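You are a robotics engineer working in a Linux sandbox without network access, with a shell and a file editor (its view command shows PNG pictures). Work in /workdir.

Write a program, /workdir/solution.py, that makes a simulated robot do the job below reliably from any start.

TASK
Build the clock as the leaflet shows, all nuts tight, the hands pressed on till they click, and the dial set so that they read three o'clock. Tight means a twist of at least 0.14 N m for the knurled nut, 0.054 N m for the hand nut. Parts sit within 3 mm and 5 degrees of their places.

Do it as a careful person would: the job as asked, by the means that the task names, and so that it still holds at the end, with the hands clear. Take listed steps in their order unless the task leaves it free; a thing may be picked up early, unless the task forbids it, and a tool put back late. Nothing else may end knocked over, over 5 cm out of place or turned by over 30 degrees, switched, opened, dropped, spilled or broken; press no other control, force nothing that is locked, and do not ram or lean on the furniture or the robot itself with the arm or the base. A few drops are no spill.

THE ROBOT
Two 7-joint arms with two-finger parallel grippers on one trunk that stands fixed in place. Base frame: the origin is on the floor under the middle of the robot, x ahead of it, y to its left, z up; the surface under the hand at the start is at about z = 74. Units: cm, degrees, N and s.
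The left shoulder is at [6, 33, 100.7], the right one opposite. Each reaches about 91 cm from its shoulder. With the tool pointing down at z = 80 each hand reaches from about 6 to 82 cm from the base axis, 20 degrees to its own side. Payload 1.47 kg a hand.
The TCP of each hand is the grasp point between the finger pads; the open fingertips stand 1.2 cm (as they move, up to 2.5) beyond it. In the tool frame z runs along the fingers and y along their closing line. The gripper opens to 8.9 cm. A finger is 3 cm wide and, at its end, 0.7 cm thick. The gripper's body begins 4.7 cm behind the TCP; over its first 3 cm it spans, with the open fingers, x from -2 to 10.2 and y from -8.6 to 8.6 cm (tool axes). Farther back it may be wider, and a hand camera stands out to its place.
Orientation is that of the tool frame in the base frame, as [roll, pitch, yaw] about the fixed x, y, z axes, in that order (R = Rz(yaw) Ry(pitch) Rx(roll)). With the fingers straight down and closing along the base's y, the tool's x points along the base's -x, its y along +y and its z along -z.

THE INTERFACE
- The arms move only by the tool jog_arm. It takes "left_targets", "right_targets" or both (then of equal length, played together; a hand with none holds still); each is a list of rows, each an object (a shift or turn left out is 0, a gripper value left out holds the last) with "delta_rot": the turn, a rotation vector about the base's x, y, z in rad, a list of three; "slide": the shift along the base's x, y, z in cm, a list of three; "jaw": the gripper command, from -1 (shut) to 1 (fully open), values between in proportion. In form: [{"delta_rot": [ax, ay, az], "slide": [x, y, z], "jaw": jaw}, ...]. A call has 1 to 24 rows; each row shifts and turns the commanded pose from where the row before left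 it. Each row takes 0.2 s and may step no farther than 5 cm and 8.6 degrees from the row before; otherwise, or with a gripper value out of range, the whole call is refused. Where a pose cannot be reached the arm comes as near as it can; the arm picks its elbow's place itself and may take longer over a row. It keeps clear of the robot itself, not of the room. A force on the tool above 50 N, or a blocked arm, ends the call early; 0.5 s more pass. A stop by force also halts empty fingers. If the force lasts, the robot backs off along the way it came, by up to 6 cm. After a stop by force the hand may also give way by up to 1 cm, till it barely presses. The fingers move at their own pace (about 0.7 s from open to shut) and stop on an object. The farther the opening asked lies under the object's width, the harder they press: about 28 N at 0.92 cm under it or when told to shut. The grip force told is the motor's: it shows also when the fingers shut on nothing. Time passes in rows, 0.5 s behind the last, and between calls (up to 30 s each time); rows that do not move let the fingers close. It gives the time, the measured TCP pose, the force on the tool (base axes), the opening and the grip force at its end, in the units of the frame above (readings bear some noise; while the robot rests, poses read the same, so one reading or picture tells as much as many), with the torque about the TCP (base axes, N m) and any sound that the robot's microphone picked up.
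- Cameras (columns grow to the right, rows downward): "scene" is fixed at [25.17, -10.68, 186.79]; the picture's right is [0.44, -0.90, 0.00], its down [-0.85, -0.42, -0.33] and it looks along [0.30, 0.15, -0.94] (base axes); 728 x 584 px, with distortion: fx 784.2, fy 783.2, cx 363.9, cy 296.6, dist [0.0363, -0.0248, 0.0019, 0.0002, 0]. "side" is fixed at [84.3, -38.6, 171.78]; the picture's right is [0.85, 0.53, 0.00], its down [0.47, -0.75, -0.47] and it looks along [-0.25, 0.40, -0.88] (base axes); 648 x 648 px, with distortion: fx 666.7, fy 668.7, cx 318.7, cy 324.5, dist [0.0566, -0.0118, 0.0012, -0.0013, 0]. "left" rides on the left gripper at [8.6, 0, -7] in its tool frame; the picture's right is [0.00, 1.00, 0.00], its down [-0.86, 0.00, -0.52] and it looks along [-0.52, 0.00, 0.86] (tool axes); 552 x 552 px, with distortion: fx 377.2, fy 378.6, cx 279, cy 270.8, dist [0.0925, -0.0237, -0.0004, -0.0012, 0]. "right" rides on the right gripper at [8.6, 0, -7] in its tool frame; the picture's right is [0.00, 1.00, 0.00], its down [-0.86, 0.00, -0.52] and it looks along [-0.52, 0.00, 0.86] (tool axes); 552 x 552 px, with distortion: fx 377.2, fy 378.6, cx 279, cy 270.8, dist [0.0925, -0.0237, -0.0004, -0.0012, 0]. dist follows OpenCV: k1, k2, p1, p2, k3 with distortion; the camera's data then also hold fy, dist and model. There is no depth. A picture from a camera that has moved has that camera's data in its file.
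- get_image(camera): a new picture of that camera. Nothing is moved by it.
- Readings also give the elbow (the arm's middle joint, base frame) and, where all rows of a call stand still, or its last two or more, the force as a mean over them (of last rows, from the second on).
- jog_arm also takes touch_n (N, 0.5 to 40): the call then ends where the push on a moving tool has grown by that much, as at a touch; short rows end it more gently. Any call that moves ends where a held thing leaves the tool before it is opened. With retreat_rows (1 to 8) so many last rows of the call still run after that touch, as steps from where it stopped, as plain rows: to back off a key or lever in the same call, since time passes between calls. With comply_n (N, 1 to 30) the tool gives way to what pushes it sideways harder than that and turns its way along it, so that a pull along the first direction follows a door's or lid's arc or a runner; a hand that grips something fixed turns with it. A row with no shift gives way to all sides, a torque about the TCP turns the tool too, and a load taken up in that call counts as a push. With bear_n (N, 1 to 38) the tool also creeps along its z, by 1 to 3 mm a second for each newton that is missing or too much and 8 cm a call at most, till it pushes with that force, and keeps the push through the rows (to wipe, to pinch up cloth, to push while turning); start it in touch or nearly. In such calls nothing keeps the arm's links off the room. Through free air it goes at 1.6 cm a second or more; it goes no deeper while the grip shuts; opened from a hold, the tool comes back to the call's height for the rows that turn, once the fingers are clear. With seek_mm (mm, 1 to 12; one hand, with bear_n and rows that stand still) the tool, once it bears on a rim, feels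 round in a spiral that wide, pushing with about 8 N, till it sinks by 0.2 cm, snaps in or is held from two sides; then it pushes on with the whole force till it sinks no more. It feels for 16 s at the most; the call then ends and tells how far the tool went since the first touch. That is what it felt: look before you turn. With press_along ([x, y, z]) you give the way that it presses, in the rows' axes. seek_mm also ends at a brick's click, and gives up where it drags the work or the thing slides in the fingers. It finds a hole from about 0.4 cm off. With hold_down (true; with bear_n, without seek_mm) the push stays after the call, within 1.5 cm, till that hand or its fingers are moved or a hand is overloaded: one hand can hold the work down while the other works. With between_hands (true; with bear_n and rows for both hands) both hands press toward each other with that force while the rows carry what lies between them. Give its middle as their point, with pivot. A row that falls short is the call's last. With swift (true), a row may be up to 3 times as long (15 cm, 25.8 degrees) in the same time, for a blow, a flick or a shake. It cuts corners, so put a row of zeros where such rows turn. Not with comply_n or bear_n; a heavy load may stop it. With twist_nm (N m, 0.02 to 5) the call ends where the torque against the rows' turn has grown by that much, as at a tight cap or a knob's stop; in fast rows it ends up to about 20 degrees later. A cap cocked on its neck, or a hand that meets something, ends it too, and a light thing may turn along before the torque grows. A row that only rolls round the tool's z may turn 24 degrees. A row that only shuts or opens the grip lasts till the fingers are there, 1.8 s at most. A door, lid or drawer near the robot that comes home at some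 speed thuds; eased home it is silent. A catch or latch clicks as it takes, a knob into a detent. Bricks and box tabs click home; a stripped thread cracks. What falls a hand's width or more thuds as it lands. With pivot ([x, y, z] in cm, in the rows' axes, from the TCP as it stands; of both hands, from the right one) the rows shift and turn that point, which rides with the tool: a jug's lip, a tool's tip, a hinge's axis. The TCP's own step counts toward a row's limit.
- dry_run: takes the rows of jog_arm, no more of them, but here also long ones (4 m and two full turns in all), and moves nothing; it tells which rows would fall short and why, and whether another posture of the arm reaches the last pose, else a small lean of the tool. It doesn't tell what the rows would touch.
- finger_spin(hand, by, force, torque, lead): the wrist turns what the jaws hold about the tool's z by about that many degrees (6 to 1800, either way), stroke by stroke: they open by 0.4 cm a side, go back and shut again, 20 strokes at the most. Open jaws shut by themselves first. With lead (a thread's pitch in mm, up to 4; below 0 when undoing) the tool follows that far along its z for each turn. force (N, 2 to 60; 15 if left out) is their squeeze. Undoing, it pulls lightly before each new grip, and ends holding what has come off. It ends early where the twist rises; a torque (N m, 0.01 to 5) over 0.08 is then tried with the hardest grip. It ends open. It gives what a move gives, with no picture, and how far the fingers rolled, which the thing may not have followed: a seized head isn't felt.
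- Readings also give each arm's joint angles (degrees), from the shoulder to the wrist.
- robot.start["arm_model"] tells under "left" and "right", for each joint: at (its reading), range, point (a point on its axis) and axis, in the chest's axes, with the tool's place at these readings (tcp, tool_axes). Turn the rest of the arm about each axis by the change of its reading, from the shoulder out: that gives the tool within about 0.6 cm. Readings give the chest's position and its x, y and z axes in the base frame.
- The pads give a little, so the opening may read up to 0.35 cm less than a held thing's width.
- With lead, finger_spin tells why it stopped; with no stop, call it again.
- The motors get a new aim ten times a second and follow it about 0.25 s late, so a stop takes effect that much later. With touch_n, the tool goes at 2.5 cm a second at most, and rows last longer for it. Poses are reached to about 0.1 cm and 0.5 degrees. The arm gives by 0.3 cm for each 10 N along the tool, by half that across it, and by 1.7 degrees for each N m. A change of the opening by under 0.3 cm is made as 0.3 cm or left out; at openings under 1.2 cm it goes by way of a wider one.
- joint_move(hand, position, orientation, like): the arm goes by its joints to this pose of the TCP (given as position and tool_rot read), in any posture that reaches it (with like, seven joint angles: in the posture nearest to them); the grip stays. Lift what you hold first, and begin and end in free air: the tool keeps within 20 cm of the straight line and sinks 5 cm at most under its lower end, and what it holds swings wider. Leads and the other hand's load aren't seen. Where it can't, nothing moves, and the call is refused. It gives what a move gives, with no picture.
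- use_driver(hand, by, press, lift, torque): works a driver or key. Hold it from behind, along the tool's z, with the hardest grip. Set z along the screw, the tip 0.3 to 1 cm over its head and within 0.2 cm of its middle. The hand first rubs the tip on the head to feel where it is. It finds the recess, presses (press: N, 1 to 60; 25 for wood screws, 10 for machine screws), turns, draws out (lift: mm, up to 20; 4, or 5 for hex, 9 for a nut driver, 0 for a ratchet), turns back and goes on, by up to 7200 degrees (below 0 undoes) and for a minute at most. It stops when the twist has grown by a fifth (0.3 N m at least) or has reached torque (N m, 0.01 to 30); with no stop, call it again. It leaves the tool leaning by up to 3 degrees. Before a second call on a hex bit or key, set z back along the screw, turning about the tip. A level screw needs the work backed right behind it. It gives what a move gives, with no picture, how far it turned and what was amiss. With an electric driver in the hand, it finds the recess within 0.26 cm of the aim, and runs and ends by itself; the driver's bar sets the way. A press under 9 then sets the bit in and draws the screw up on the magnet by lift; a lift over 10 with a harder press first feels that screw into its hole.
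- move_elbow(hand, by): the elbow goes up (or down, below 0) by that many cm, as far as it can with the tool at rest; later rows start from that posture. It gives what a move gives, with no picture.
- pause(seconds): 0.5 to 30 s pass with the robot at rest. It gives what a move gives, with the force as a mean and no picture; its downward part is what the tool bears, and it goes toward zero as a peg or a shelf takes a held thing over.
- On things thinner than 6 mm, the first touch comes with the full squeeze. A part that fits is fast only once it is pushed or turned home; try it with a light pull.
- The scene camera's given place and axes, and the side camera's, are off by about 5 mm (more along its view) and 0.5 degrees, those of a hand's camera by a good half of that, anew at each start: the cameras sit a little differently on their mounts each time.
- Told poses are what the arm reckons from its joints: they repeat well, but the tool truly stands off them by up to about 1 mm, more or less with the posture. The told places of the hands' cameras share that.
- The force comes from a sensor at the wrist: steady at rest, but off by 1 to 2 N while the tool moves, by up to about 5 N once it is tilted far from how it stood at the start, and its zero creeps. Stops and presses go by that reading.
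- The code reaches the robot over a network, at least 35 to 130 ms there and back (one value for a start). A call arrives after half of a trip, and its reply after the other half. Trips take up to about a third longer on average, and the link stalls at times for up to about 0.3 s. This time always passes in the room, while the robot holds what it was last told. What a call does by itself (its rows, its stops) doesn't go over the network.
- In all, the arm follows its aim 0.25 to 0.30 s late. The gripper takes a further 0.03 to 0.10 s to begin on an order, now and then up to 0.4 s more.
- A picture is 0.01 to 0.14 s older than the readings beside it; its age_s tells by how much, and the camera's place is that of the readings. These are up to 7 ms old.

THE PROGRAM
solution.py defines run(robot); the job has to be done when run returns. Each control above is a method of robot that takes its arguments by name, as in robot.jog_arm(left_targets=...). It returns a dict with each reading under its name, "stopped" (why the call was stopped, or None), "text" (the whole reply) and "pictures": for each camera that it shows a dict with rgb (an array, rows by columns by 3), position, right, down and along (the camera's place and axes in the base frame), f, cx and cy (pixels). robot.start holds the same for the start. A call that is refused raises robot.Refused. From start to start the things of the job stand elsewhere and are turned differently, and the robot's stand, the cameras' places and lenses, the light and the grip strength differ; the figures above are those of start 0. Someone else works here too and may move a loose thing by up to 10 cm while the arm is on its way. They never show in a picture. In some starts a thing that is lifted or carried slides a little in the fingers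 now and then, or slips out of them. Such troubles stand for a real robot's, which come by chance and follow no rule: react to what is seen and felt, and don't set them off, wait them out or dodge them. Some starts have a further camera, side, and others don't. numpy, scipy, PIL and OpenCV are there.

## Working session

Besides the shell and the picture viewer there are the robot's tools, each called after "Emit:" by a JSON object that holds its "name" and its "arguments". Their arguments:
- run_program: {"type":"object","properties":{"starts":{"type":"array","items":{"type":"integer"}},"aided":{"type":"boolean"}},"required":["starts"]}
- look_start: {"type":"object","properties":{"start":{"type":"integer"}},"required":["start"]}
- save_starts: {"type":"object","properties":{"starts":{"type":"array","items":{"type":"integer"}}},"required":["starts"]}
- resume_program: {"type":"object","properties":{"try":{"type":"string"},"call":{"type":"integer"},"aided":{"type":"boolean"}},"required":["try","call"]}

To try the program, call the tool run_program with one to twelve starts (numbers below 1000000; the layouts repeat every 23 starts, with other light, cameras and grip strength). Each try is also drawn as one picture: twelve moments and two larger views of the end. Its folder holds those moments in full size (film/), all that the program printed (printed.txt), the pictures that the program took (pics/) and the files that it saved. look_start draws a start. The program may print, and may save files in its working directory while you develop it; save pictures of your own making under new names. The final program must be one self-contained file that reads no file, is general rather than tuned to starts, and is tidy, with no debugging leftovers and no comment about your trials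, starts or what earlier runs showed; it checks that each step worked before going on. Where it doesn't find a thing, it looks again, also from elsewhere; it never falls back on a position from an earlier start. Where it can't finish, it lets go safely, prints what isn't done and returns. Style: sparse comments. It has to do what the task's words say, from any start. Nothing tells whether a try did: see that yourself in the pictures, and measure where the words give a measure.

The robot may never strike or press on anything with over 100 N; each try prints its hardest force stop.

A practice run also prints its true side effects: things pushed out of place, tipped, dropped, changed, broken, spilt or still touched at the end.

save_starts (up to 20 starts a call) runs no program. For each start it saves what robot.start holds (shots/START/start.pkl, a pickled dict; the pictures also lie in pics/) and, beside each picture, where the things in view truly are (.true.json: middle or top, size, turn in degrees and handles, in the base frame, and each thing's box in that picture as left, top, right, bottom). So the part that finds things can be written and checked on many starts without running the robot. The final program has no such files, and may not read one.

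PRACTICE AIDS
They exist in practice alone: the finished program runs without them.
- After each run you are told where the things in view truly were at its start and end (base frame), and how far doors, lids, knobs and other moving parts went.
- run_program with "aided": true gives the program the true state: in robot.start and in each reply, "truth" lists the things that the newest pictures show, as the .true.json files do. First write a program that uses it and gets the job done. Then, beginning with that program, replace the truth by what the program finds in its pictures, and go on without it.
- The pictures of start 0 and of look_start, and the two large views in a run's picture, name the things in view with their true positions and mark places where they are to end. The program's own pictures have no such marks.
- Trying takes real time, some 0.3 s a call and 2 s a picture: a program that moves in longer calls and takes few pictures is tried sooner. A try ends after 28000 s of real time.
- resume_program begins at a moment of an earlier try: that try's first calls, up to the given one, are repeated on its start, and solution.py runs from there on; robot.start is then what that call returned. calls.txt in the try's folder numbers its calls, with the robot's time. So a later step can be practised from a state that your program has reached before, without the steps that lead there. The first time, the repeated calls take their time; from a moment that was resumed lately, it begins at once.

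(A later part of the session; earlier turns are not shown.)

```bash
cd /workdir/dev; cat src/d_find.py
```

```text
# ---------------------------------------------------------------- finding things

BOARD_TOP, REST_TOP = TABLE + 1.0, TABLE + 1.4
LARGE = ("plinth", "board", "front plate", "chapter ring")
HUBS = ("barrel", "centre wheel", "copper wheel", "escape wheel", "anchor")
HANDS = ("hour hand", "minute hand")
LIKELY = 0.22
CELL_XS, CELL_YS = np.arange(26.0, 100), np.arange(-76.0, 77)
CELLS = grid(CELL_XS, CELL_YS)


@dataclass(eq=False)
class Thing:
    kind: str
    pose: np.ndarray
    score: float = 1.0
    astray: bool = False    # lying on the clock, at whatever height

    @property
    def shape(self):
        return SHAPES[self.kind]

    @property
    def middle(self):
        return apply(self.pose, self.shape.middle)

    @property
    def puzzling(self):
        """Whether it takes views from two sides to tell which way round the thing lies."""
        return self.kind in HANDS or self.kind not in LARGE and tilt(self.pose) > 25

    def credit(self):
        """The score, less for an attitude in which things seldom lie."""
        return self.score - np.interp(tilt(self.pose), (20, 90, 150), (0, 0.02, 0.04 if self.kind in HANDS else 0.1))

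    def cloud(self):
        return apply(self.pose, self.shape.cloud)

    def pieces(self):
        """The cloud in convex pieces."""
        if self.kind == "plinth":
            return [self.cloud()[self.shape.cloud[:, 2] < 2.5]]
        if self.kind != "chapter ring":
            return [self.cloud()]
        bearings = np.degrees(np.arctan2(self.shape.cloud[:, 1], self.shape.cloud[:, 0]))
        return [self.cloud()[np.abs(wrap(bearings - middle)) < 18] for middle in range(0, 360, 30)]

    def resembles(self, other):
        return (self.kind == other.kind and np.linalg.norm(self.middle - other.middle) < 1.5
                and abs(tilt(self.pose) - tilt(other.pose)) < 30)

    def covers(self, cells, margin=0.0):
        """Which table cells lie under the thing's outline."""
        hull = ConvexHull(self.cloud()[:, :2]).equations
        return (cells @ hull[:, :2].T + hull[:, 2]).max(1) < margin


def cell_index(points):
    cells = np.round(points[..., :2] - CELLS[0]).astype(int)
    return tuple(np.moveaxis(np.clip(cells, 0, (len(CELL_XS) - 1, len(CELL_YS) - 1)), -1, 0))


def as_map(values):
    return values.reshape(len(CELL_XS), len(CELL_YS))


def morph(mask, operation, size):
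    return cv2.morphologyEx(mask.astype(np.uint8), operation, np.ones((size, size))) > 0


def height_map(cloud):
    heights = np.full((len(CELL_XS), len(CELL_YS)), TABLE, np.float32)
    np.maximum.at(heights, cell_index(cloud), cloud[:, 2])
    return heights


def at_rest(shape, pose):
    """The pose tipped about the shape's middle till it can lie like that on a flat top; None if that is far."""
    lean = tilt(pose)
    rest = min([0] + [tilt(attitude) for attitude in shape.attitudes], key=lambda rest: abs(rest - lean))
    if abs(rest - lean) > (10 if rest else 20):
        return None
    hinge = np.cross(Z, pose[:3, 2])
    middle = frame(apply(pose, shape.middle))
    return middle @ turn(hinge / (np.linalg.norm(hinge) + 1e-12), rest - lean) @ inverse(middle) @ pose


def laid(shape, attitude, yaws):
    """Poses at these yaws with the shape's middle over the origin and its lowest point at height 0."""
    x, y, _ = apply(attitude, shape.middle)
    rest = shift(-x, -y, -apply(attitude, shape.cloud)[:, 2].min()) @ attitude
    return np.array([turn(Z, yaw) @ rest for yaw in yaws])


def material_share(views, points, colour, grain):
    total, count = np.zeros(len(points)), np.zeros(len(points))
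    for view in views:
        shares, seen = view.shares_at(points, view.level_for(points.mean(0), grain))
        total += shares[:, colour] * seen
        count += seen
    return total / np.maximum(count, 1)


def best_yaw(shape, pose, views, yaws, grain):
    poses = np.array([pose @ turn(Z, yaw) for yaw in yaws])
    return poses[agreement(shape, poses, views, grain).argmax()]


def dial_yaw(pose, views):
    """Turns the ring's pose till the holes match and its y axis points at the red twelve."""
    shape = SHAPES["chapter ring"]
    pose = best_yaw(shape, pose, windows(shape, pose, views), np.arange(0, 180, 1.0), 0.12)
    numeral = np.pad(grid(span(-0.5, 0.5, 0.1), span(4.1, 4.9, 0.1)), ((0, 0), (0, 1)), constant_values=0.3)

    def redness(candidate):
        colours = np.log(np.vstack([view.colours_at(apply(candidate, numeral)) for view in views]) + 8.0)
        return np.mean(colours[:, 0] - colours[:, 1]) if len(colours) else -np.inf

    return max((pose, pose @ turn(Z, 180)), key=redness)


def windows(shape, pose, views, margin=1.0):
    """The thing's surroundings in the pictures of the one hand that sees it best: two hands disagree a little."""
    radius = np.linalg.norm(shape.cloud - shape.middle, axis=1).max() + margin
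    parts = [part for view in views if (part := view.window(apply(pose, shape.middle), radius))]
    sides = [[part for part in parts if part.side == side] for side in ("left", "right")]
    return max(sides, key=lambda side: sum(np.count_nonzero(part.clear) for part in side))


def grains_for(kind, pose, views, slack):
    scale = max(view.scale_at(pose[:3, 3]) for view in views)
    finest = max(0.1 if kind in HUBS[:4] else 0.05, 0.75 / scale)
    coarsest = max(2 * finest, SHAPES[kind].grain * min(1.0, 1.5 * slack))
    return [grain for grain in (0.7, 0.4, 0.2, 0.1, 0.05) if finest <= grain <= coarsest]


def tops_under(kind, point, large):
    """The heights on which a thing at this place may be resting."""
    tops = [TABLE, REST_TOP] if kind in LARGE[2:] else [TABLE]
    for thing in large:
        if thing.kind == "board" and kind not in LARGE[:2]:
            margin = max(1.0, SHAPES[kind].radius)
            if thing.covers(point[None, :2], -margin)[0]:
                return [BOARD_TOP]
            if thing.covers(point[None, :2], 0.7)[0]:
                tops.append(BOARD_TOP)
    return tops


def settle(kind, pose, views, tops, slack=1.0):
    """The best fit near a rough pose, resting on one of the tops (None: at any height); lying flat if that fits."""
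    shape = SHAPES[kind]
    views = windows(shape, pose, views)
    if not views:
        return Thing(kind, pose, 0.0)
    grains, reach = grains_for(kind, pose, views, slack), 1.5 * shape.grain * slack
    spin = np.degrees(reach / shape.radius) if shape.period else 0
    leaning, level, benefit = [], [], 0.07 if kind in ("bell", *HANDS) else 0.02 + 0.04 / shape.radius
    for top in tops:
        rise = 2 * reach if top is None else 0
        if kind not in LARGE[:2]:
            axes = frame(apply(pose, shape.middle), pose[:3, :3])
            along = reach * np.hypot(pose[0, :3], pose[1, :3]).round(1) + rise * np.abs(pose[2, :3])
            spread = (*along, 9 * slack, 9 * slack, spin if tilt(pose) < 30 or not spin else 15 * slack)
            leaning.append(Thing(kind, *fit(shape, pose, views, spread, grains, axes, top, 0.002)))
        if (rest := at_rest(shape, pose if tilt(pose) < 20 else leaning[-1].pose)) is not None:
            spread = (reach, reach, rise, 0, 0, spin if tilt(pose) < 20 else 4)
            level.append(Thing(kind, *fit(shape, rest, views, spread, grains, top=top)))
    return max(level + leaning, key=lambda thing: thing.score + benefit * (thing in level))


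def flipped(kind, pose):
    """The pose end for end, with a wheel's disc or a hand's boss where it was."""
    height = SHAPES[kind].middle[2] - 0.15 * (kind in HUBS)
    return pose @ shift(z=height) @ turn(Y, 180) @ shift(z=-height)


def likeliest(things, views):
    """The best of several fits at one spot; a fit that leaves some of its colour uncovered counts for less."""
    if len(things) == 1:
        return things[0]
    views = windows(things[0].shape, things[0].pose, views, 1.5)

    def uncovered(thing):
        outside, total = 0.0, 1.0
        for view in views:
            covered = np.zeros_like(view.clear)
            covered[tuple(view.indices(thing.cloud(), 0)[::-1])] = 1
            covered = cv2.dilate(covered, np.ones([int(0.6 * view.scale_at(thing.middle)) | 1] * 2))
            colour = (view.maps(0)[2][..., thing.shape.colour] > 128) & (view.clear > 0)
            outside, total = outside + np.count_nonzero(colour > covered), total + np.count_nonzero(colour)
        return outside / total

    return max(things, key=lambda thing: thing.credit() - 0.45 * uncovered(thing))


def identify(kind, pose, views, tops):
    """Fits a rough pose, trying the turns that a rough search may have confused."""
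    shape = SHAPES[kind]
    if kind == "plinth":
        pose = settle(kind, settle(kind, pose, views, tops).pose, views, tops, 0.2).pose
        ends = [fit(posts(), pose @ turn(Z, yaw), windows(shape, pose, views), (0.1, 0.1, 0.1, 0, 0, 0.4), (0.2, 0.1))
                for yaw in (0, 180)]
        return settle(kind, max(ends, key=lambda end: end[1])[0], views, tops, 0.2)
    if kind == "chapter ring":
        return settle(kind, dial_yaw(settle(kind, pose, views, tops).pose, views), views, tops, 0.3)
    views = windows(shape, pose, views, 2.0)
    poses = [pose, flipped(kind, pose)] if kind in HANDS or kind in HUBS and tilt(pose) > 30 else [pose]
    if shape.period and kind not in LARGE:
        sectors = np.split(np.arange(0, 360, 3), 4 if 30 < tilt(pose) < 165 else 1)
        poses = [best_yaw(shape, p, views, yaws, shape.grain) for p in poses for yaws in sectors]
    return likeliest([settle(kind, p, views, tops) for p in poses], views)


def search(kind, views, large, cells=CELLS, toppled=False, keep=3, heights=None):
    """The likeliest poses of a kind of thing over these cells, best first.

    It rests beside or on the large things, or else at about the given heights.
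    """
    shape = SHAPES[kind]
    if toppled:
        attitudes = np.vstack([laid(shape, a, range(0, 360, 18)) for a in shape.attitudes])
    else:
        step = 360 if kind == "chapter ring" else 130 * shape.grain / shape.radius if kind in LARGE else 15
        attitudes = laid(shape, np.eye(4), np.arange(0, shape.period or 1, step))
    lift = np.mean(attitudes[:, 2, :3] @ shape.middle + attitudes[:, 2, 3])
    radius = {"chapter ring": 4.7, "plinth": 5, "board": 6, "front plate": 1.8}.get(kind)
    probes = np.vstack([spokes(6) * (radius or 0.7), spokes(6, 0.5) * (radius or 0.8 * shape.radius)])
    feet = footholds(kind, large, cells) if heights is None else np.c_[cells, heights]
    if len(feet):
        share = material_share(views, (feet[:, None] + probes + lift * Z).reshape(-1, 3), shape.colour, 0.5)
        feet = feet[share.reshape(-1, 2, 6).mean(2).max(1) > (0.5 if kind in LARGE else 0.08)]
    if not len(feet):
        return []
    count = round(0.65 / shape.grain)
    within = (np.arange(count) + 0.5) / count - 0.5
    feet = (feet[:, None] + np.c_[grid(within, within), np.zeros(count ** 2)]).reshape(-1, 3)
    scores = np.zeros((len(feet), len(attitudes)))
    for part in np.array_split(np.arange(len(feet)), scores.size // 20000 + 1):
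        poses = np.repeat(attitudes[None], len(part), 0)
        poses[:, :, :3, 3] += feet[part, None]
        scores[part] = agreement(shape, poses.reshape(-1, 4, 4), views, shape.grain, True).reshape(len(part), -1)
    found, peaks = [], scores.max(1)
    while len(found) < keep and peaks.max() > max(0.1, 0.4 * scores.max()):
        near = (np.linalg.norm(feet - feet[peaks.argmax()], axis=1) < 1.3 + 0.2 * shape.radius) & (peaks > 0)
        peaks[near], local, fits = 0, scores[near], []
        tops = tops_under(kind, feet[near][local.max(1).argmax()], large) if heights is None else [None]
        for _ in range(4 if toppled else 1):
            foot, attitude = np.unravel_index(local.argmax(), local.shape)
            fits.append(identify(kind, frame(feet[near][foot]) @ attitudes[attitude], views, tops))
            local[:, attitudes[:, :3, 2] @ attitudes[attitude, :3, 2] > 0.9] = 0
        found.append(likeliest(fits, views))
    return sorted(found, key=Thing.credit, reverse=True)


def footholds(kind, large, cells):
    """Where a kind of thing may rest: on the table or the board, but not under another large thing."""
    for thing in large:
        if thing.kind not in ("board", kind):
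            cells = cells[~thing.covers(cells, -0.7)]
    heights = np.full(len(cells), TABLE + 0.7 if kind in LARGE[2:] else TABLE)
    for thing in large:
        if thing.kind == "board" != kind:
            heights[thing.covers(cells)] = BOARD_TOP
    return np.c_[cells, heights]


def assign(kinds, candidates):
    """One candidate for each kind, no two at one spot, with the best sum of scores."""
    spots = []
    for thing in sorted(candidates, key=Thing.credit, reverse=True):
        near = [spot for spot in spots if np.linalg.norm((spot[0].middle - thing.middle)[:2])
                < (1.4 if max(tilt(thing.pose), tilt(spot[0].pose)) < 30 else 2.4)]
        if near:
            near[0].append(thing)
        else:
            spots.append([thing])
    best = [[next((t for t in spot if t.kind == kind), None) for spot in spots] for kind in kinds]
    gains = np.array([[max(0, t.credit() - LIKELY) ** 2 if t else 0 for t in row] for row in best])
    pairs = zip(*linear_sum_assignment(gains.reshape(len(kinds), len(spots)), maximize=True))
    return [best[row][column] for row, column in pairs if gains[row, column] > 0]


def hemmed_in(thing, views):
    """How much of a blue part's surroundings is not seen to be bare: the edge of a box can look like a blade."""
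    if thing.shape.colour != BLUE:
        return 0.0
    around = thing.middle[:2] + grid(*[np.arange(-7, 7, 0.4)] * 2)
    gaps = cKDTree(thing.cloud()[:, :2]).query(around)[0]
    halo = at_height(around[(gaps > 0.6) & (gaps < 1.4)], thing.middle[2])
    return max(0.0, 0.75 - sum(material_share(views, halo, colour, 0.2).mean() for colour in (GREEN, WOOD)))


def take_stock(kinds, views, clock, doubts, within_reach, was_bare):
    """The board and those of the listed parts that the pictures show beside the clock.

    doubts are things that did not stand a closer look; the same kind at the same place counts for less.
    """
    def finds(kind, *where, **how):
        things = search(kind, views, large, *where, **how)
        for thing in things:
            thing.score -= 0.12 * sum(thing.resembles(doubt) for doubt in doubts) + hemmed_in(thing, views)
            if kind not in LARGE:
                # Print and the table's edge can look like a part; what lies where it was bare before is one.
                thing.score -= 0.6 * np.mean(~level[cell_index(thing.cloud())])
                thing.score += 0.15 * (np.linalg.norm(new - thing.middle[:2], axis=1) < 1.5).any()
        return sorted(things, key=Thing.credit, reverse=True)

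    large = clock[:1]
    for kind in LARGE[1:]:
        if kind == "board" or kind in kinds:
            large += [thing for thing in finds(kind, keep=2)[:1] if thing.score > 0.3]
    ground = Ground(views, large + clock[1:])
    flat = was_bare | ground.bare | as_map(np.any([thing.covers(CELLS) for thing in large], 0))
    level = ~morph(~flat, cv2.MORPH_OPEN, 9)
    new = ground.low[morph(was_bare, cv2.MORPH_ERODE, 3)[cell_index(ground.low)], :2]
    cells = CELLS[within_reach & level.ravel()]
    views = [view.without(piece for thing in clock for piece in thing.pieces()) for view in views]
    small = [kind for kind in kinds if kind not in LARGE]
    candidates = [thing for kind in dict.fromkeys(small) for thing in finds(kind, cells, keep=3 + small.count(kind))]
    sure = [thing for thing in assign(small, candidates)
            if thing.score > (0.55 if thing.kind in HANDS else 0.42) and tilt(thing.pose) < 25]
    # The others are looked for in all attitudes, with the sure ones blanked out.
    for thing in sure:
        small.remove(thing.kind)
        cells = cells[cKDTree(thing.cloud()[:, :2]).query(cells)[0] > 0.7]
    views = [view.without(thing.cloud() for thing in sure) for view in views]
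    candidates = [thing for kind in dict.fromkeys(small) for toppled in (False, True)
                  for thing in finds(kind, cells, toppled, keep=2 + small.count(kind))]
    return large[1:] + sure + assign(small, candidates)


def search_astray(kind, views, clock, doubts):
    """A part of this kind that lies somewhere on the clock, or None."""
    heights = cv2.morphologyEx(height_map(np.vstack([thing.cloud() for thing in clock])), cv2.MORPH_OPEN, np.ones((3, 3)))
    if kind in LARGE:
        heights = cv2.dilate(heights, np.ones((9, 9)))
    cells = CELLS[clock[0].covers(CELLS, 1.0)]
    wheels = [cKDTree(thing.cloud()) for thing in clock if thing.kind in HUBS]
    found = [thing for toppled in (False, True)[:1 + (kind not in LARGE)]
             for thing in search(kind, views, [], cells, toppled, 5, heights[cell_index(cells)])
             if not any(thing.resembles(other) for other in clock + doubts)
             and all(np.mean(wheel.query(thing.cloud())[0] < 0.25) < 0.33 for wheel in wheels)]
    best = max(found, key=Thing.credit, default=None)
    return Thing(kind, best.pose, best.score, True) if best and best.credit() > 0.24 else None


def fit_clock(pose, fitted, view, load=None):
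    """The plinth's pose near a known one, from those edges of it and of the parts on it that are in sight."""
    shape = Shape(BRASS, SHAPES["plinth"].middle, SHAPES["plinth"].radius)
    if load:
        view = view.without(apply(view.tool, piece) for piece in load.pieces())
    uncovered = view
    for thing in fitted[::-1] + [Thing("plinth", np.eye(4))]:
        if thing.kind in LARGE + ("knurled nut",):
            edges = thing.shape.edges.copy()
            edges[:, :12] = (edges[:, :12].reshape(-1, 3) @ thing.pose[:3, :3].T).reshape(-1, 12)
            edges[:, :3] += thing.pose[:3, 3]
            edges[:, 13] *= 1 if thing.kind in LARGE else 0.3
            u, v = view.indices(apply(pose, edges[:, :3]), 0)
            shape.edges = np.vstack([shape.edges, edges[uncovered.clear[v, u] > 0]])
        uncovered = uncovered.without(apply(pose, piece) for piece in thing.pieces())
    start = shift(z=TABLE - pose[2, 3]) @ pose
    if not len(shape.edges):
        return Thing("plinth", start, 0.0)
    return Thing("plinth", *fit(shape, start, [view], (0.2, 0.2, 0.06, 0, 0, 1.0), (0.2, 0.1, 0.05), trust=0.006))


class Ground:
    """Which table cells are bare, and what stands on it that no known thing explains."""

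    def __init__(self, views, things):
        cells = grid(*(np.arange(axis[0], axis[-1] + 1, 0.5) for axis in (CELL_XS, CELL_YS)))
        floor = np.c_[cells, np.full(len(cells), TABLE + 0.3)]
        known = np.vstack([thing.cloud() for thing in things] + [np.zeros((0, 3))])
        sighted, bare, strange, blue = np.zeros((4, len(cells)), bool)
        for view in views:
            shares, seen = view.shares_at(floor, 1)
            explained = np.zeros(view.rgb.shape[:2], np.uint8)
            explained[tuple(view.indices(known, 0)[::-1])] = 1
            explained = cv2.dilate(explained, np.ones((11, 11), np.uint8))
            sighted |= seen
            bare |= seen & (shares[:, GREEN] > 0.5)
            strange |= seen & (explained[tuple(view.indices(floor, 0)[::-1])] == 0)
            blue |= seen & (shares[:, BLUE] > 0.5)
        sighted, bare, strange, blue = (mask.reshape(2 * len(CELL_XS), -1) for mask in (sighted, bare, strange, blue))
        taken = morph(strange & ~bare, cv2.MORPH_OPEN, 2)
        # Blue patches are taken to be a box that goes on out of sight, other bulky ones a leaning card.
        box = morph(taken & blue, cv2.MORPH_OPEN, 6)
        for _ in range(12):
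            box = morph(box, cv2.MORPH_DILATE, 3) & ~bare & (taken | ~sighted)
        taken |= box
        bulky = morph(taken, cv2.MORPH_OPEN, 15) | box
        run = np.zeros(bare.shape)
        for row in range(1, len(run)):
            run[row] = (run[row - 1] + 0.5) * bulky[row]
        heights = np.where(box, 11, np.clip(1.8 * run, REST_TOP - TABLE, 27))
        tops = np.c_[CELLS, TABLE + heights[::2, ::2].ravel()][bulky[::2, ::2].ravel()]
        posts = tops[(tops[:, :2] % 2 == 0).all(1)]
        sides = [posts[posts[:, 2] > z] * (X + Y) + z * Z for z in TABLE + np.arange(2, 26, 3)]
        self.bare = bare[::2, ::2]
        self.low, self.bulky = at_height(cells[(taken & ~bulky).ravel()], REST_TOP), np.vstack([tops, *sides])
```

```bash
cd /workdir/dev; cat src/e_arm.py src/f_plan.py
```

```text
# ---------------------------------------------------------------- the arms

CRUISE, POISED, LIFT = 97.0, 4.5, 3.0


class Setback(Exception):
    """A step went wrong in a way that a new look and a new try may mend."""


class Refusal(Setback):
    """The robot would not make a move."""


class Arm:
    """One arm: its reach, its moves, its gripper and its camera."""

    def __init__(self, robot, side):
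        self.robot, self.side, self.reply = robot, side, robot.start
        model = robot.start["arm_model"][side]
        chest = frame(robot.start["chest position"], np.array(robot.start["chest axes"]).T)
        self.zero, self.limits = np.radians(model["at"]), np.radians(model["range"])
        self.points, axes = apply(chest, model["point"]), np.array(model["axis"]) @ chest[:3, :3].T
        self.axes = axes / np.linalg.norm(axes, axis=1, keepdims=True)
        self.tool = chest @ frame(model["tcp"], np.array(model["tool_axes"]).T)
        self.shoulder = self.points[1, :2]
        self.home = self.lookout(42, 43 if side == "left" else -47)
        self.pose = self.measured()
        self.mount, self.green, self.held = None, None, None
        self.edges = CELLS[[0, -1]]

    @staticmethod
    def lookout(x, y, z=110):
        """The pose that has the camera at this place, looking straight down."""
        pose = aimed(0, 31)
        return frame(np.array([x, y, z]) - apply(pose, CAMERA[:3, 3])) @ pose

    def chain(self, angles):
        """For rows of joint angles: the tool's poses, and each joint's point and axis."""
        links, points, axes = np.tile(np.eye(4), (len(angles), 1, 1)), [], []
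        for point, axis, change in zip(self.points, self.axes, (angles - self.zero).T):
            points.append(links[:, :3, :3] @ point + links[:, :3, 3])
            axes.append(links[:, :3, :3] @ axis)
            joint = np.tile(np.eye(4), (len(angles), 1, 1))
            joint[:, :3, :3] = Rotation.from_rotvec(np.outer(change, axis)).as_matrix()
            joint[:, :3, 3] = point - joint[:, :3, :3] @ point
            links = links @ joint
        return links @ self.tool, np.stack(points, 1), np.stack(axes, 1)

    def clear_of_walls(self, poses):
        """A wall may stand wherever the table ends."""
        outline = (HAND_OUTLINE @ poses[:, :3, :3].transpose(0, 2, 1) + poses[:, None, :3, 3])[..., :2]
        return (outline < self.edges[1] - 0.5).all((1, 2)) & (outline[..., 1] > self.edges[0, 1] + 0.5).all(1)

    def reach(self, poses):
        """For each pose: whether it is reached with the elbow straight up, the joint angles, and the wrist."""
        poses, moving = np.array(poses), [0, 1, 3, 4, 5]
        angles = np.tile([0, 0.2, 0, 1.7, 0, 1.2, 0], (len(poses), 1))
        x, y = (poses[:, :2, 3] - self.shoulder).T
        angles[:, 0] = np.arctan2(y, x) * np.sign(self.axes[0, 2])
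        for _ in range(30):
            tools, points, axes = self.chain(angles)
            along, axes, levers = tools[:, None, :3, 2], axes[:, moving], tools[:, None, :3, 3] - points[:, moving]
            error = np.c_[(poses - tools)[:, :3, 3] / 30, (poses - tools)[:, :3, 2]]
            if np.abs(error).max() < 1e-4:
                break
            slope = np.concatenate([np.cross(axes, levers) / 30, np.cross(axes, along)], 2)
            step = np.linalg.solve(slope @ slope.transpose(0, 2, 1) + 3e-4 * np.eye(5), slope @ error[..., None])[..., 0]
            angles[:, moving] += step / np.maximum(1, np.abs(step).max(1, keepdims=True) / 0.4)
        roll = tools[:, :3, :3].transpose(0, 2, 1) @ poses[:, :3, :3]
        angles[:, 6] = np.arctan2(roll[:, 1, 0], roll[:, 0, 0]) * np.sign(self.axes[6] @ self.tool[:3, 2])
        within = ((angles > self.limits[:, 0] + 0.1) & (angles < self.limits[:, 1] - 0.1)).all(1)
        wrists = points[:, 4]
        within &= (wrists[:, 0] > 14) & (np.linalg.norm(wrists[:, :2] - self.shoulder * (1, -1), axis=1) > 27)
        within &= self.clear_of_walls(poses)
        return within & (np.abs(error).max(1) < 1e-3) & (angles[:, 3] > 0.5), np.degrees(angles), wrists

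    def first_reached(self, poses):
        return next((pose for pose, reached in zip(poses, self.reach(poses)[0]) if reached), None)

    def leaves_free(self, poses):
        """Which poses of the other hand are well clear of this one while it is parked."""
        return np.linalg.norm(poses[:, :2, 3] - self.home[:2, 3], axis=1) > 23

    def standing_back(self, pose):
        """Where the camera has a good view of what the fingers are to take at this pose."""
        inward = self.shoulder - pose[:2, 3]
        inward /= np.linalg.norm(inward)
        poses = [shift(*inward * nearer) @ pose @ shift(z=-back) for back in (11, 8) for nearer in (0, 1.5, 3, 5)]
        return next(iter(np.array(poses)[self.reach(poses)[0]]), pose @ shift(z=-POISED))

    def read(self, name):
        return self.reply[f"{self.side}_{name}"]

    def measured(self):
        return frame(self.read("position"), Rotation.from_euler("xyz", self.read("tool_rot"), degrees=True).as_matrix())

    def command(self, control, aim=None, **arguments):
        """Makes a call and tells why it stopped, if it did. A pose that was reached is known better than it reads."""
        try:
            self.reply = getattr(self.robot, control)(**arguments)
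        except self.robot.Refused as refusal:
            raise Refusal(f"the {self.side} arm refused a move: {refusal}") from None
        self.pose = self.measured()
        if aim is not None and apart(aim, self.pose) < 0.2 and np.linalg.norm(rotation_between(aim, self.pose)) < 0.012:
            self.pose = aim
        stopped = self.reply["stopped"]
        if self.held and (self.read("opening") < self.held.grip.width / 2 or "left the tool" in str(stopped)):
            kind, self.held = self.held.kind, None
            raise Setback(f"the {kind} slipped out of the fingers")
        return stopped

    def jog(self, rows, aim=None, **options):
        for part in np.array_split(rows, (len(rows) + 23) // 24):
            if stopped := self.command("jog_arm", aim, **{f"{self.side}_targets": list(part)}, **options):
                return stopped
        return None

    def glide(self, *poses, step=3.0, opening=None, **options):
        """Goes straight through the poses, easing in and out, and tells why it stopped, if it did."""
        rows = []
        for last, pose in zip((self.pose, *poses), poses):
            slide, spin = pose[:3, 3] - last[:3, 3], rotation_between(last, pose)
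            count = int(1.4 * max(np.linalg.norm(slide) / step, np.degrees(np.linalg.norm(spin)) / 8)) + 1
            rows += [jog_row(slide * share, spin * share) for share in easing(count)]
        if opening is not None:
            rows[0]["jaw"] = jaw(opening)
        stopped = self.jog(rows + [{}], poses[-1], **options)
        if "left the tool" in str(stopped):
            # No part is held: the fingers only came off something that they had been touching.
            return self.glide(poses[-1], step=step, opening=opening, **options)
        return stopped

    def follow(self, path):
        """Goes along closely spaced poses, one to a row; tells whether it got to the last."""
        if apart(self.pose, path[0]) > 0.5:
            self.go(path[0], step=2.0)
        rows = [jog_row(b[:3, 3] - a[:3, 3], rotation_between(a, b)) for a, b in zip([self.pose, *path[1:]], path[1:])]
        self.jog(rows + [{}], path[-1])
        return apart(self.pose, path[-1]) < 1 and np.linalg.norm(rotation_between(self.pose, path[-1])) < 0.05

    def go(self, *poses, **options):
        if stopped := self.glide(*poses, **options):
            raise Setback(f"the {self.side} arm did not get through: {stopped}")

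    def lift(self, height, step, way=Z, **options):
        """Goes straight up, or the given way, and tells whether nothing held the tool back."""
        goal = frame(height * way) @ self.pose
        if (bearing := self.read("force")[2]) > 2:
            self.jog([jog_row(0.03 * bearing * Z)])
        return not self.glide(goal, step=step, touch_n=8, **options)

    def way_up(self, pose):
        """Two poses: straight up from this one as far as the arm goes, then at cruising height with room to turn."""
        rises = np.arange(CRUISE - pose[2, 3], 0, -1.5)
        high = self.first_reached([shift(z=rise) @ pose for rise in (*rises, 0)])
        right, left = self.edges[:, 1] + (13, -13) - pose[1, 3]
        over = shift(0, np.clip(0, right, left), max(0, CRUISE - pose[2, 3])) @ pose
        inward = self.shoulder - over[:2, 3]
        over = self.first_reached([shift(*inward * max(0, 1 - limit / np.linalg.norm(inward))) @ over
                                   for limit in range(64, 30, -4)])
        return [pose if high is None else high] + ([] if over is None else [over])

    def rise(self):
        way = self.way_up(self.pose)
        if apart(way[-1], self.pose) > 1.5:
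            self.go(*way)

    def swing(self, pose, halvings=3):
        """Goes to a pose by the joints, in shorter stages if the robot finds no way."""
        reached, angles, _ = self.reach([pose])
        if not reached[0]:
            raise Refusal(f"the {self.side} arm cannot reach a pose")
        orientation = Rotation.from_matrix(pose[:3, :3]).as_euler("xyz", degrees=True)
        way = self.chain(np.radians(np.linspace(self.read("joint angles"), angles[0], 13)))[0]
        try:
            if not self.clear_of_walls(way[1:]).all():
                raise Refusal(f"the {self.side} arm would swing beyond the table")
            stopped = self.command("joint_move", pose, hand=self.side, position=pose[:3, 3].tolist(),
                                   orientation=orientation.tolist(), like=angles[0].tolist())
        except Refusal:
            if not halvings:
                raise
            self.swing(self.way_up(way[6])[-1], halvings - 1)
            return self.swing(pose, halvings - 1)
        if stopped:
            raise Setback(f"the {self.side} arm did not get through: {stopped}")

    def travel(self, pose, **options):
        """Goes to a pose by way of the cruising height."""
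        self.rise()
        way = self.way_up(pose)
        self.swing(way[-1])
        self.go(*way[-2::-1], pose, **options)

    def park(self):
        if apart(self.pose, self.home) > 1:
            self.rise()
            self.swing(self.home)

    def grip(self, opening):
        self.jog([{"jaw": jaw(opening)}], self.pose)
        return self.read("opening")

    def picture(self):
        return self.robot.get_image(camera=self.side)["pictures"][self.side]

    def view(self, picture):
        return View(picture, self.mount, self.green, self.read("opening"), self.side)

    def look(self):
        view = self.view(self.picture())
        self.pose = view.tool
        return view


def jaw(opening):
    return float(np.clip(2 * opening / OPEN - 1, -1, 1))


def jog_row(slide, spin=np.zeros(3)):
    return {"slide": np.array(slide, float).tolist(), "delta_rot": np.array(spin, float).tolist()}


def easing(count):
    """The shares of a way for so many rows, small at both ends."""
    shares = np.sin(np.pi * (np.arange(count) + 1) / (count + 1)) ** 0.5
    return shares / shares.sum()


# ---------------------------------------------------------------- grasps

@dataclass
class Grip:
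    """Where the fingers take a part: on a band of its round wall, from low to high above its foot."""
    width: float
    low: float
    high: float
    steepest: float = 0     # the lean of the tool with which the part may still be fitted
    facing: float = None    # the side of the part that should be turned to the camera
    offset: float = 0       # from the part's axis, along the closing line
    slack: float = 1.5

    @property
    def opening(self):
        return self.width + self.slack


GRIPS = {
    "barrel": Grip(1.2, 2.7, 4.2, 10), "centre wheel": Grip(1.2, 2.7, 4.2, 10),
    "copper wheel": Grip(1.2, 2.8, 4.2, 10), "escape wheel": Grip(1.2, 3.15, 4.2, 10),
    "anchor": Grip(1.2, 3.15, 4.2, 10, facing=-90), "front plate": Grip(1.4, 0.6, 1.7, 10, facing=90),
    "knurled nut": Grip(2.17, 0.25, 1.2), "hand nut": Grip(1.65, 0.25, 1.05), "bell": Grip(4.74, 0.1, 0.5, 10),
    "chapter ring": Grip(2.59, -0.4, 0.3, 30, offset=4.52),
    "hour hand": Grip(1.42, 0.35, 1.0, facing=0), "minute hand": Grip(1.42, 0.35, 1.0, facing=90),
}
# Where a part may be pinched, only to be turned or moved: width, height, distance from the axis, bearing.
UPPER_HUB = (1.2, 3.6)
WAISTS = {
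    "barrel": [(5.44, 0.35), (4.3, 1.0), UPPER_HUB], "centre wheel": [(4.4, 1.8), (1.55, 0.6), UPPER_HUB],
    "copper wheel": [(3.76, 2.25), (1.55, 0.8), UPPER_HUB], "escape wheel": [(3.16, 2.77), (1.55, 1.0), UPPER_HUB],
    "anchor": [(1.2, 1.2), UPPER_HUB, (0.5, 2.8, 1.7, -36.4), (0.5, 2.8, 1.7, -143.6)],
    "bell": [(4.74, 0.3)], "knurled nut": [(2.17, 0.6)], "hand nut": [(1.65, 0.55)],
    **{hand: [(1.42, 0.3), (1.42, 0.75)] for hand in HANDS},
}
# The same between two faces: thickness, height, distance from the axis.
FACES = {
    "barrel": [(1.38, 0.7, 1.9)], "knurled nut": [(1.2, 0.6, 0.5)], "hand nut": [(1.08, 0.54, 0.4)],
    **{kind: [(4.2, 2.1, 0.2)] for kind in HUBS[1:]}, **{hand: [(1.0, 0.5, 0.3)] for hand in HANDS},
}
AZIMUTHS = 24
PITCHES = (0, 10, -10, 20, -20, 30, -30, 40, -40, 50, -50, 60, 70)
# The lean from which a part that is let go still falls onto its foot.
STEADY = {kind: 7 if kind in HUBS[1:] else 52 if kind in ("bell", *HANDS) else 38 for kind in GRIPS}


@dataclass(eq=False)
class Load(Thing):
    """A part in the fingers, with its pose in the tool's frame."""
    grip: Grip = None
    origin: np.ndarray = None   # the tool's pose where the part was taken
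    gauged: np.ndarray = None   # its pose when the view was taken
    view: View = None

    @property
    def pitch(self):
        return pitches_of(inverse(self.pose))


def azimuths(thing, count):
    uphill = np.degrees(np.arctan2(thing.pose[2, 1], thing.pose[2, 0])) if tilt(thing.pose) > 25 else 0
    return uphill + np.arange(count) * 360 / count


def grasps(thing):
    """The tool's poses in the part's frame, with a small cost for each."""
    grip, shape = GRIPS[thing.kind], thing.shape
    low = max(grip.low, TABLE + 0.06 - thing.pose[2, 3]) if tilt(thing.pose) < 5 else grip.low
    poses, costs = [], []
    for pitch, aside in [(pitch, 0) for pitch in PITCHES] + [(0, 0.9), (0, -0.9)]:
        # The finger's lowest corner stays at the band's foot, and the pad still covers the band's upper half.
        angle, band = np.radians(abs(pitch)), 0.65 * (grip.high - low)
        behind = min(1.58, band * (np.cos(angle) - 0.55) / np.sin(angle)) if pitch else 0
        side = np.sign(pitch)
        finger = shift(aside - side * behind, 0, low) @ aimed(0, pitch) @ shift(side * 1.58, 0, -tip(grip.width))
        for azimuth in azimuths(thing, AZIMUTHS):
            away = 0 if grip.facing is None else abs(wrap(azimuth - grip.facing, shape.period)) / shape.period
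            for offset in {grip.offset, -grip.offset}:
                poses.append(turn(Z, azimuth) @ shift(y=offset) @ finger)
                costs.append(1.5 * away + 1.5 * (pitch > 60) + 4 * abs(aside))
    return grip, np.array(poses), np.array(costs)


def pinches(thing, cramped):
    """Yields sets like that of grasps, from all round each place where the part may be pinched."""
    bearings = azimuths(thing, 2 * AZIMUTHS if cramped else AZIMUTHS if thing.shape.period else 2)
    for width, height, *arm in WAISTS.get(thing.kind, []):
        waist = turn(Z, arm[1]) @ shift(arm[0], 0, height) if arm else shift(z=height)
        yield pinch(thing, width, [waist @ turn(Z, bearing) for bearing in ((0, 180) if arm else bearings)], cramped)
    for width, height, distance in FACES.get(thing.kind, []) if cramped else []:
        yield pinch(thing, width, [turn(Z, bearing) @ shift(distance, 0, height) @ turn(X, side)
                                   for bearing in bearings[::6] for side in (90, -90)], cramped)


def pinch(thing, width, lines, cramped):
    """The holds that close along the y axis of one of these poses, wherever the part itself is not in the way."""
    pads = np.array([(0, 0.9), (0, 0.5), (0.95, 0.45), (-0.95, 0.45), (1.25, 0.55), (-1.25, 0.55)]
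                    + cramped * [(0, 0.25), (1.35, 0.25), (-1.35, 0.25), (1.35, 1.2), (-1.35, 1.2)])
    approaches = np.array([line @ aimed(0, pitch) for line in lines for pitch in range(-170, 181, 10)])
    approaches = approaches[approaches[:, :, 2] @ thing.pose[2] < -0.47]
    poses = (approaches[:, None] @ [shift(aside, 0, depth - tip(width)) for aside, depth in pads]).reshape(-1, 4, 4)
    costs = np.tile(2 + pads[:, 0] ** 2 - np.minimum(0.9, pads[:, 1]), len(approaches))
    costs += 4 * np.abs(poses[:, :, 1] @ thing.pose[2])
    x, y, z = np.moveaxis((thing.shape.cloud - poses[:, None, :3, 3]) @ poses[:, :3, :3], -1, 0)
    free = ~((z < -3.8) | (np.abs(x) < 1.78) & (np.abs(y) > width / 2 + 0.16) & (z < tip(width) + 0.2)).any(1)
    return Grip(width, 0, 0.3, slack=0.8 if cramped else 1.5), poses[free], costs[free]


def pitches_of(holds):
    """How far the tool is pitched against the part's axis in each hold."""
    return np.round(np.degrees(np.arctan2(holds[..., 2, 0], -holds[..., 2, 2])), 3)


def least_leans(holds):
    """How nearly upright the part can be put down with each hold."""
    left = np.radians(np.maximum(0, np.abs(wrap(pitches_of(holds) - 17.5)) - 52.5))
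    return np.degrees(np.arccos(np.cos(left) * np.hypot(holds[:, 2, 0], holds[:, 2, 2]).clip(0, 1)))


def righting_cost(kind, lean):
    """The trouble that is left after a part is let go at this lean."""
    return np.where(lean <= STEADY[kind], 2 * lean / STEADY[kind], 10 + lean / 12)


def swept_boxes(closed, opened):
    """One half of the gripper as it shuts, with a margin round its body."""
    fingers = np.stack([finger_boxes(closed)[:4, 0], finger_boxes(opened)[:4, 1]], 1)
    fingers[0, 1, 2] = tip(closed)
    return np.vstack([fingers, BODY_BOXES + [[-0.6], [0.6]]])


def lowest_point(tools, boxes):
    corners = corners_of(np.vstack([boxes, boxes * [1, -1, 1]])).reshape(-1, 3)
    return (tools[..., 2, :3] @ corners.T).min(-1) + tools[..., 2, 3]


def clearance(tool, wrist, boxes, cloud):
    """How near the gripper comes to the cloud; below 0.1 is too near."""
    lowest = lowest_point(tool, boxes)
    if wrist[2] < TABLE + 7.5:
        return 0.0
    cloud = cloud[cloud[:, 2] > lowest - 0.07]
    if (np.sum((cloud - wrist) ** 2, 1) < 7 ** 2).any():
        return 0.0
    points = apply(inverse(tool), cloud)
    points[:, 1] = np.abs(points[:, 1])
    points = points[((points < boxes.max((0, 1)) + 1.5) & (points > boxes.min((0, 1)) - 1.5)).all(1)]
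    outside = np.maximum(np.maximum(boxes[:, :1] - points, points - boxes[:, 1:]), 0)
    return float(np.sqrt(np.min(np.sum(outside ** 2, 2), initial=2.25)))


def tool_costs(arm, other, tools, beside, boxes, cloud):
    """How awkward each tool pose is; infinite unless it and the poses beside it are reached and free."""
    costs = np.full(len(tools), np.inf)
    use = np.flatnonzero((lowest_point(tools, boxes) > TABLE + 0.03) & other.leaves_free(tools))
    if not len(use):
        return costs
    reached, angles, wrists = arm.reach(np.vstack([poses[use] for poses in (tools, *beside)]))
    elbows = angles[:, 3].reshape(-1, len(use)).min(0)
    for i in np.flatnonzero(reached.reshape(-1, len(use)).all(0)):
        gap = clearance(tools[use[i]], wrists[i], boxes, cloud)
        if gap > 0.1:
            posture = (angles[i, 6] / 160) ** 4 + max(0, 50 - elbows[i]) / 20 + np.interp(angles[i, 5], (10, 30), (2.5, 0))
            costs[use[i]] = 4 * (1 - gap / 1.5) ** 3 + posture
    return costs


def curve(start, goal, swing, bulge):
    """Closely spaced poses at height 0 that bend to one side while the tool swings about the vertical."""
    rest = rotation_between(start, turn(Z, -swing) @ goal)
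    way = (goal - start)[:2, 3]
    length = np.linalg.norm(way)
    count = int(1.3 * max(np.hypot(length, 3 * bulge) / 3.5, np.hypot(swing, np.degrees(np.linalg.norm(rest))) / 8)) + 2
    shares = np.cumsum(np.r_[0, easing(count)])
    path = np.array([turn(Z, swing * share) @ frame(rotation=Rotation.from_rotvec(rest * share).as_matrix())
                     @ frame(rotation=start[:3, :3]) for share in shares])
    aside = np.array([-way[1], way[0]]) * bulge / max(length, 1.0)
    path[:, :2, 3] = start[:2, 3] + np.outer(shares, way) + np.outer(4 * shares * (1 - shares), aside)
    return path


def low_path(arm, other, goal, cloud, ground):
    """Poses that take the load to the goal just over the cloud, round bulky things and mostly over the bare table."""
    start, load = arm.pose, arm.held
    heights = np.maximum(cv2.dilate(height_map(cloud), np.ones((5, 5))), TABLE + 1.0) + 1.2
    perils = 8 * cv2.blur(1.0 - ground.bare, (7, 7), borderType=cv2.BORDER_REPLICATE)
    boxes = np.vstack([finger_boxes(load.grip.width), BODY_BOXES])
    body = np.vstack([load.cloud()[::3]] + [at_height(grid(span(x0, x1, 2), span(y0, y1, 2)), z)
                                            for (x0, y0, _), (x1, y1, z) in boxes])
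    yaw = wrap(np.degrees(np.arctan2(goal[1, 1], goal[0, 1]) - np.arctan2(start[1, 1], start[0, 1])))
    options = []
    for swing in (yaw, yaw - np.copysign(360, yaw)):
        for bulge in (0, 6, -6, 12, -12, 19, -19):
            path = curve(start, goal, swing, bulge)
            points = body @ path[:, :3, :3].transpose(0, 2, 1) + path[:, None, :3, 3]
            needed = (heights[cell_index(points)] - points[..., 2]).max(1)
            needed[[0, -1]] = np.maximum(needed[[0, -1]], (start[2, 3], goal[2, 3]))
            rows = np.arange(len(path))
            path[:, 2, 3] = (needed - 1.8 * np.maximum(0, np.abs(rows - rows[:, None]) - 1)).max(1)
            falls = points[..., 2].min(1) + path[:, 2, 3] - TABLE
            options.append((np.sum(falls + perils[cell_index(path[:, :3, 3])]), path))
    boxes = np.vstack([boxes, [[load.cloud().min(0), load.cloud().max(0)]]])
    boxes[-1, 1, 1] = np.abs(boxes[-1, :, 1]).max()
    for _, path in sorted(options, key=lambda option: option[0]):
        reached, angles, wrists = arm.reach(path)
        over_table = path[:, 0, 3] > min(30, start[0, 3], goal[0, 3]) - 0.5
        if ((reached & over_table & other.leaves_free(path)).all() and np.abs(np.diff(angles, axis=0)).max() < 30
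                and all(clearance(tool, wrist, boxes, ground.bulky) > 0.3 for tool, wrist in zip(path[2:-2], wrists[2:]))):
            return path
    return None
```

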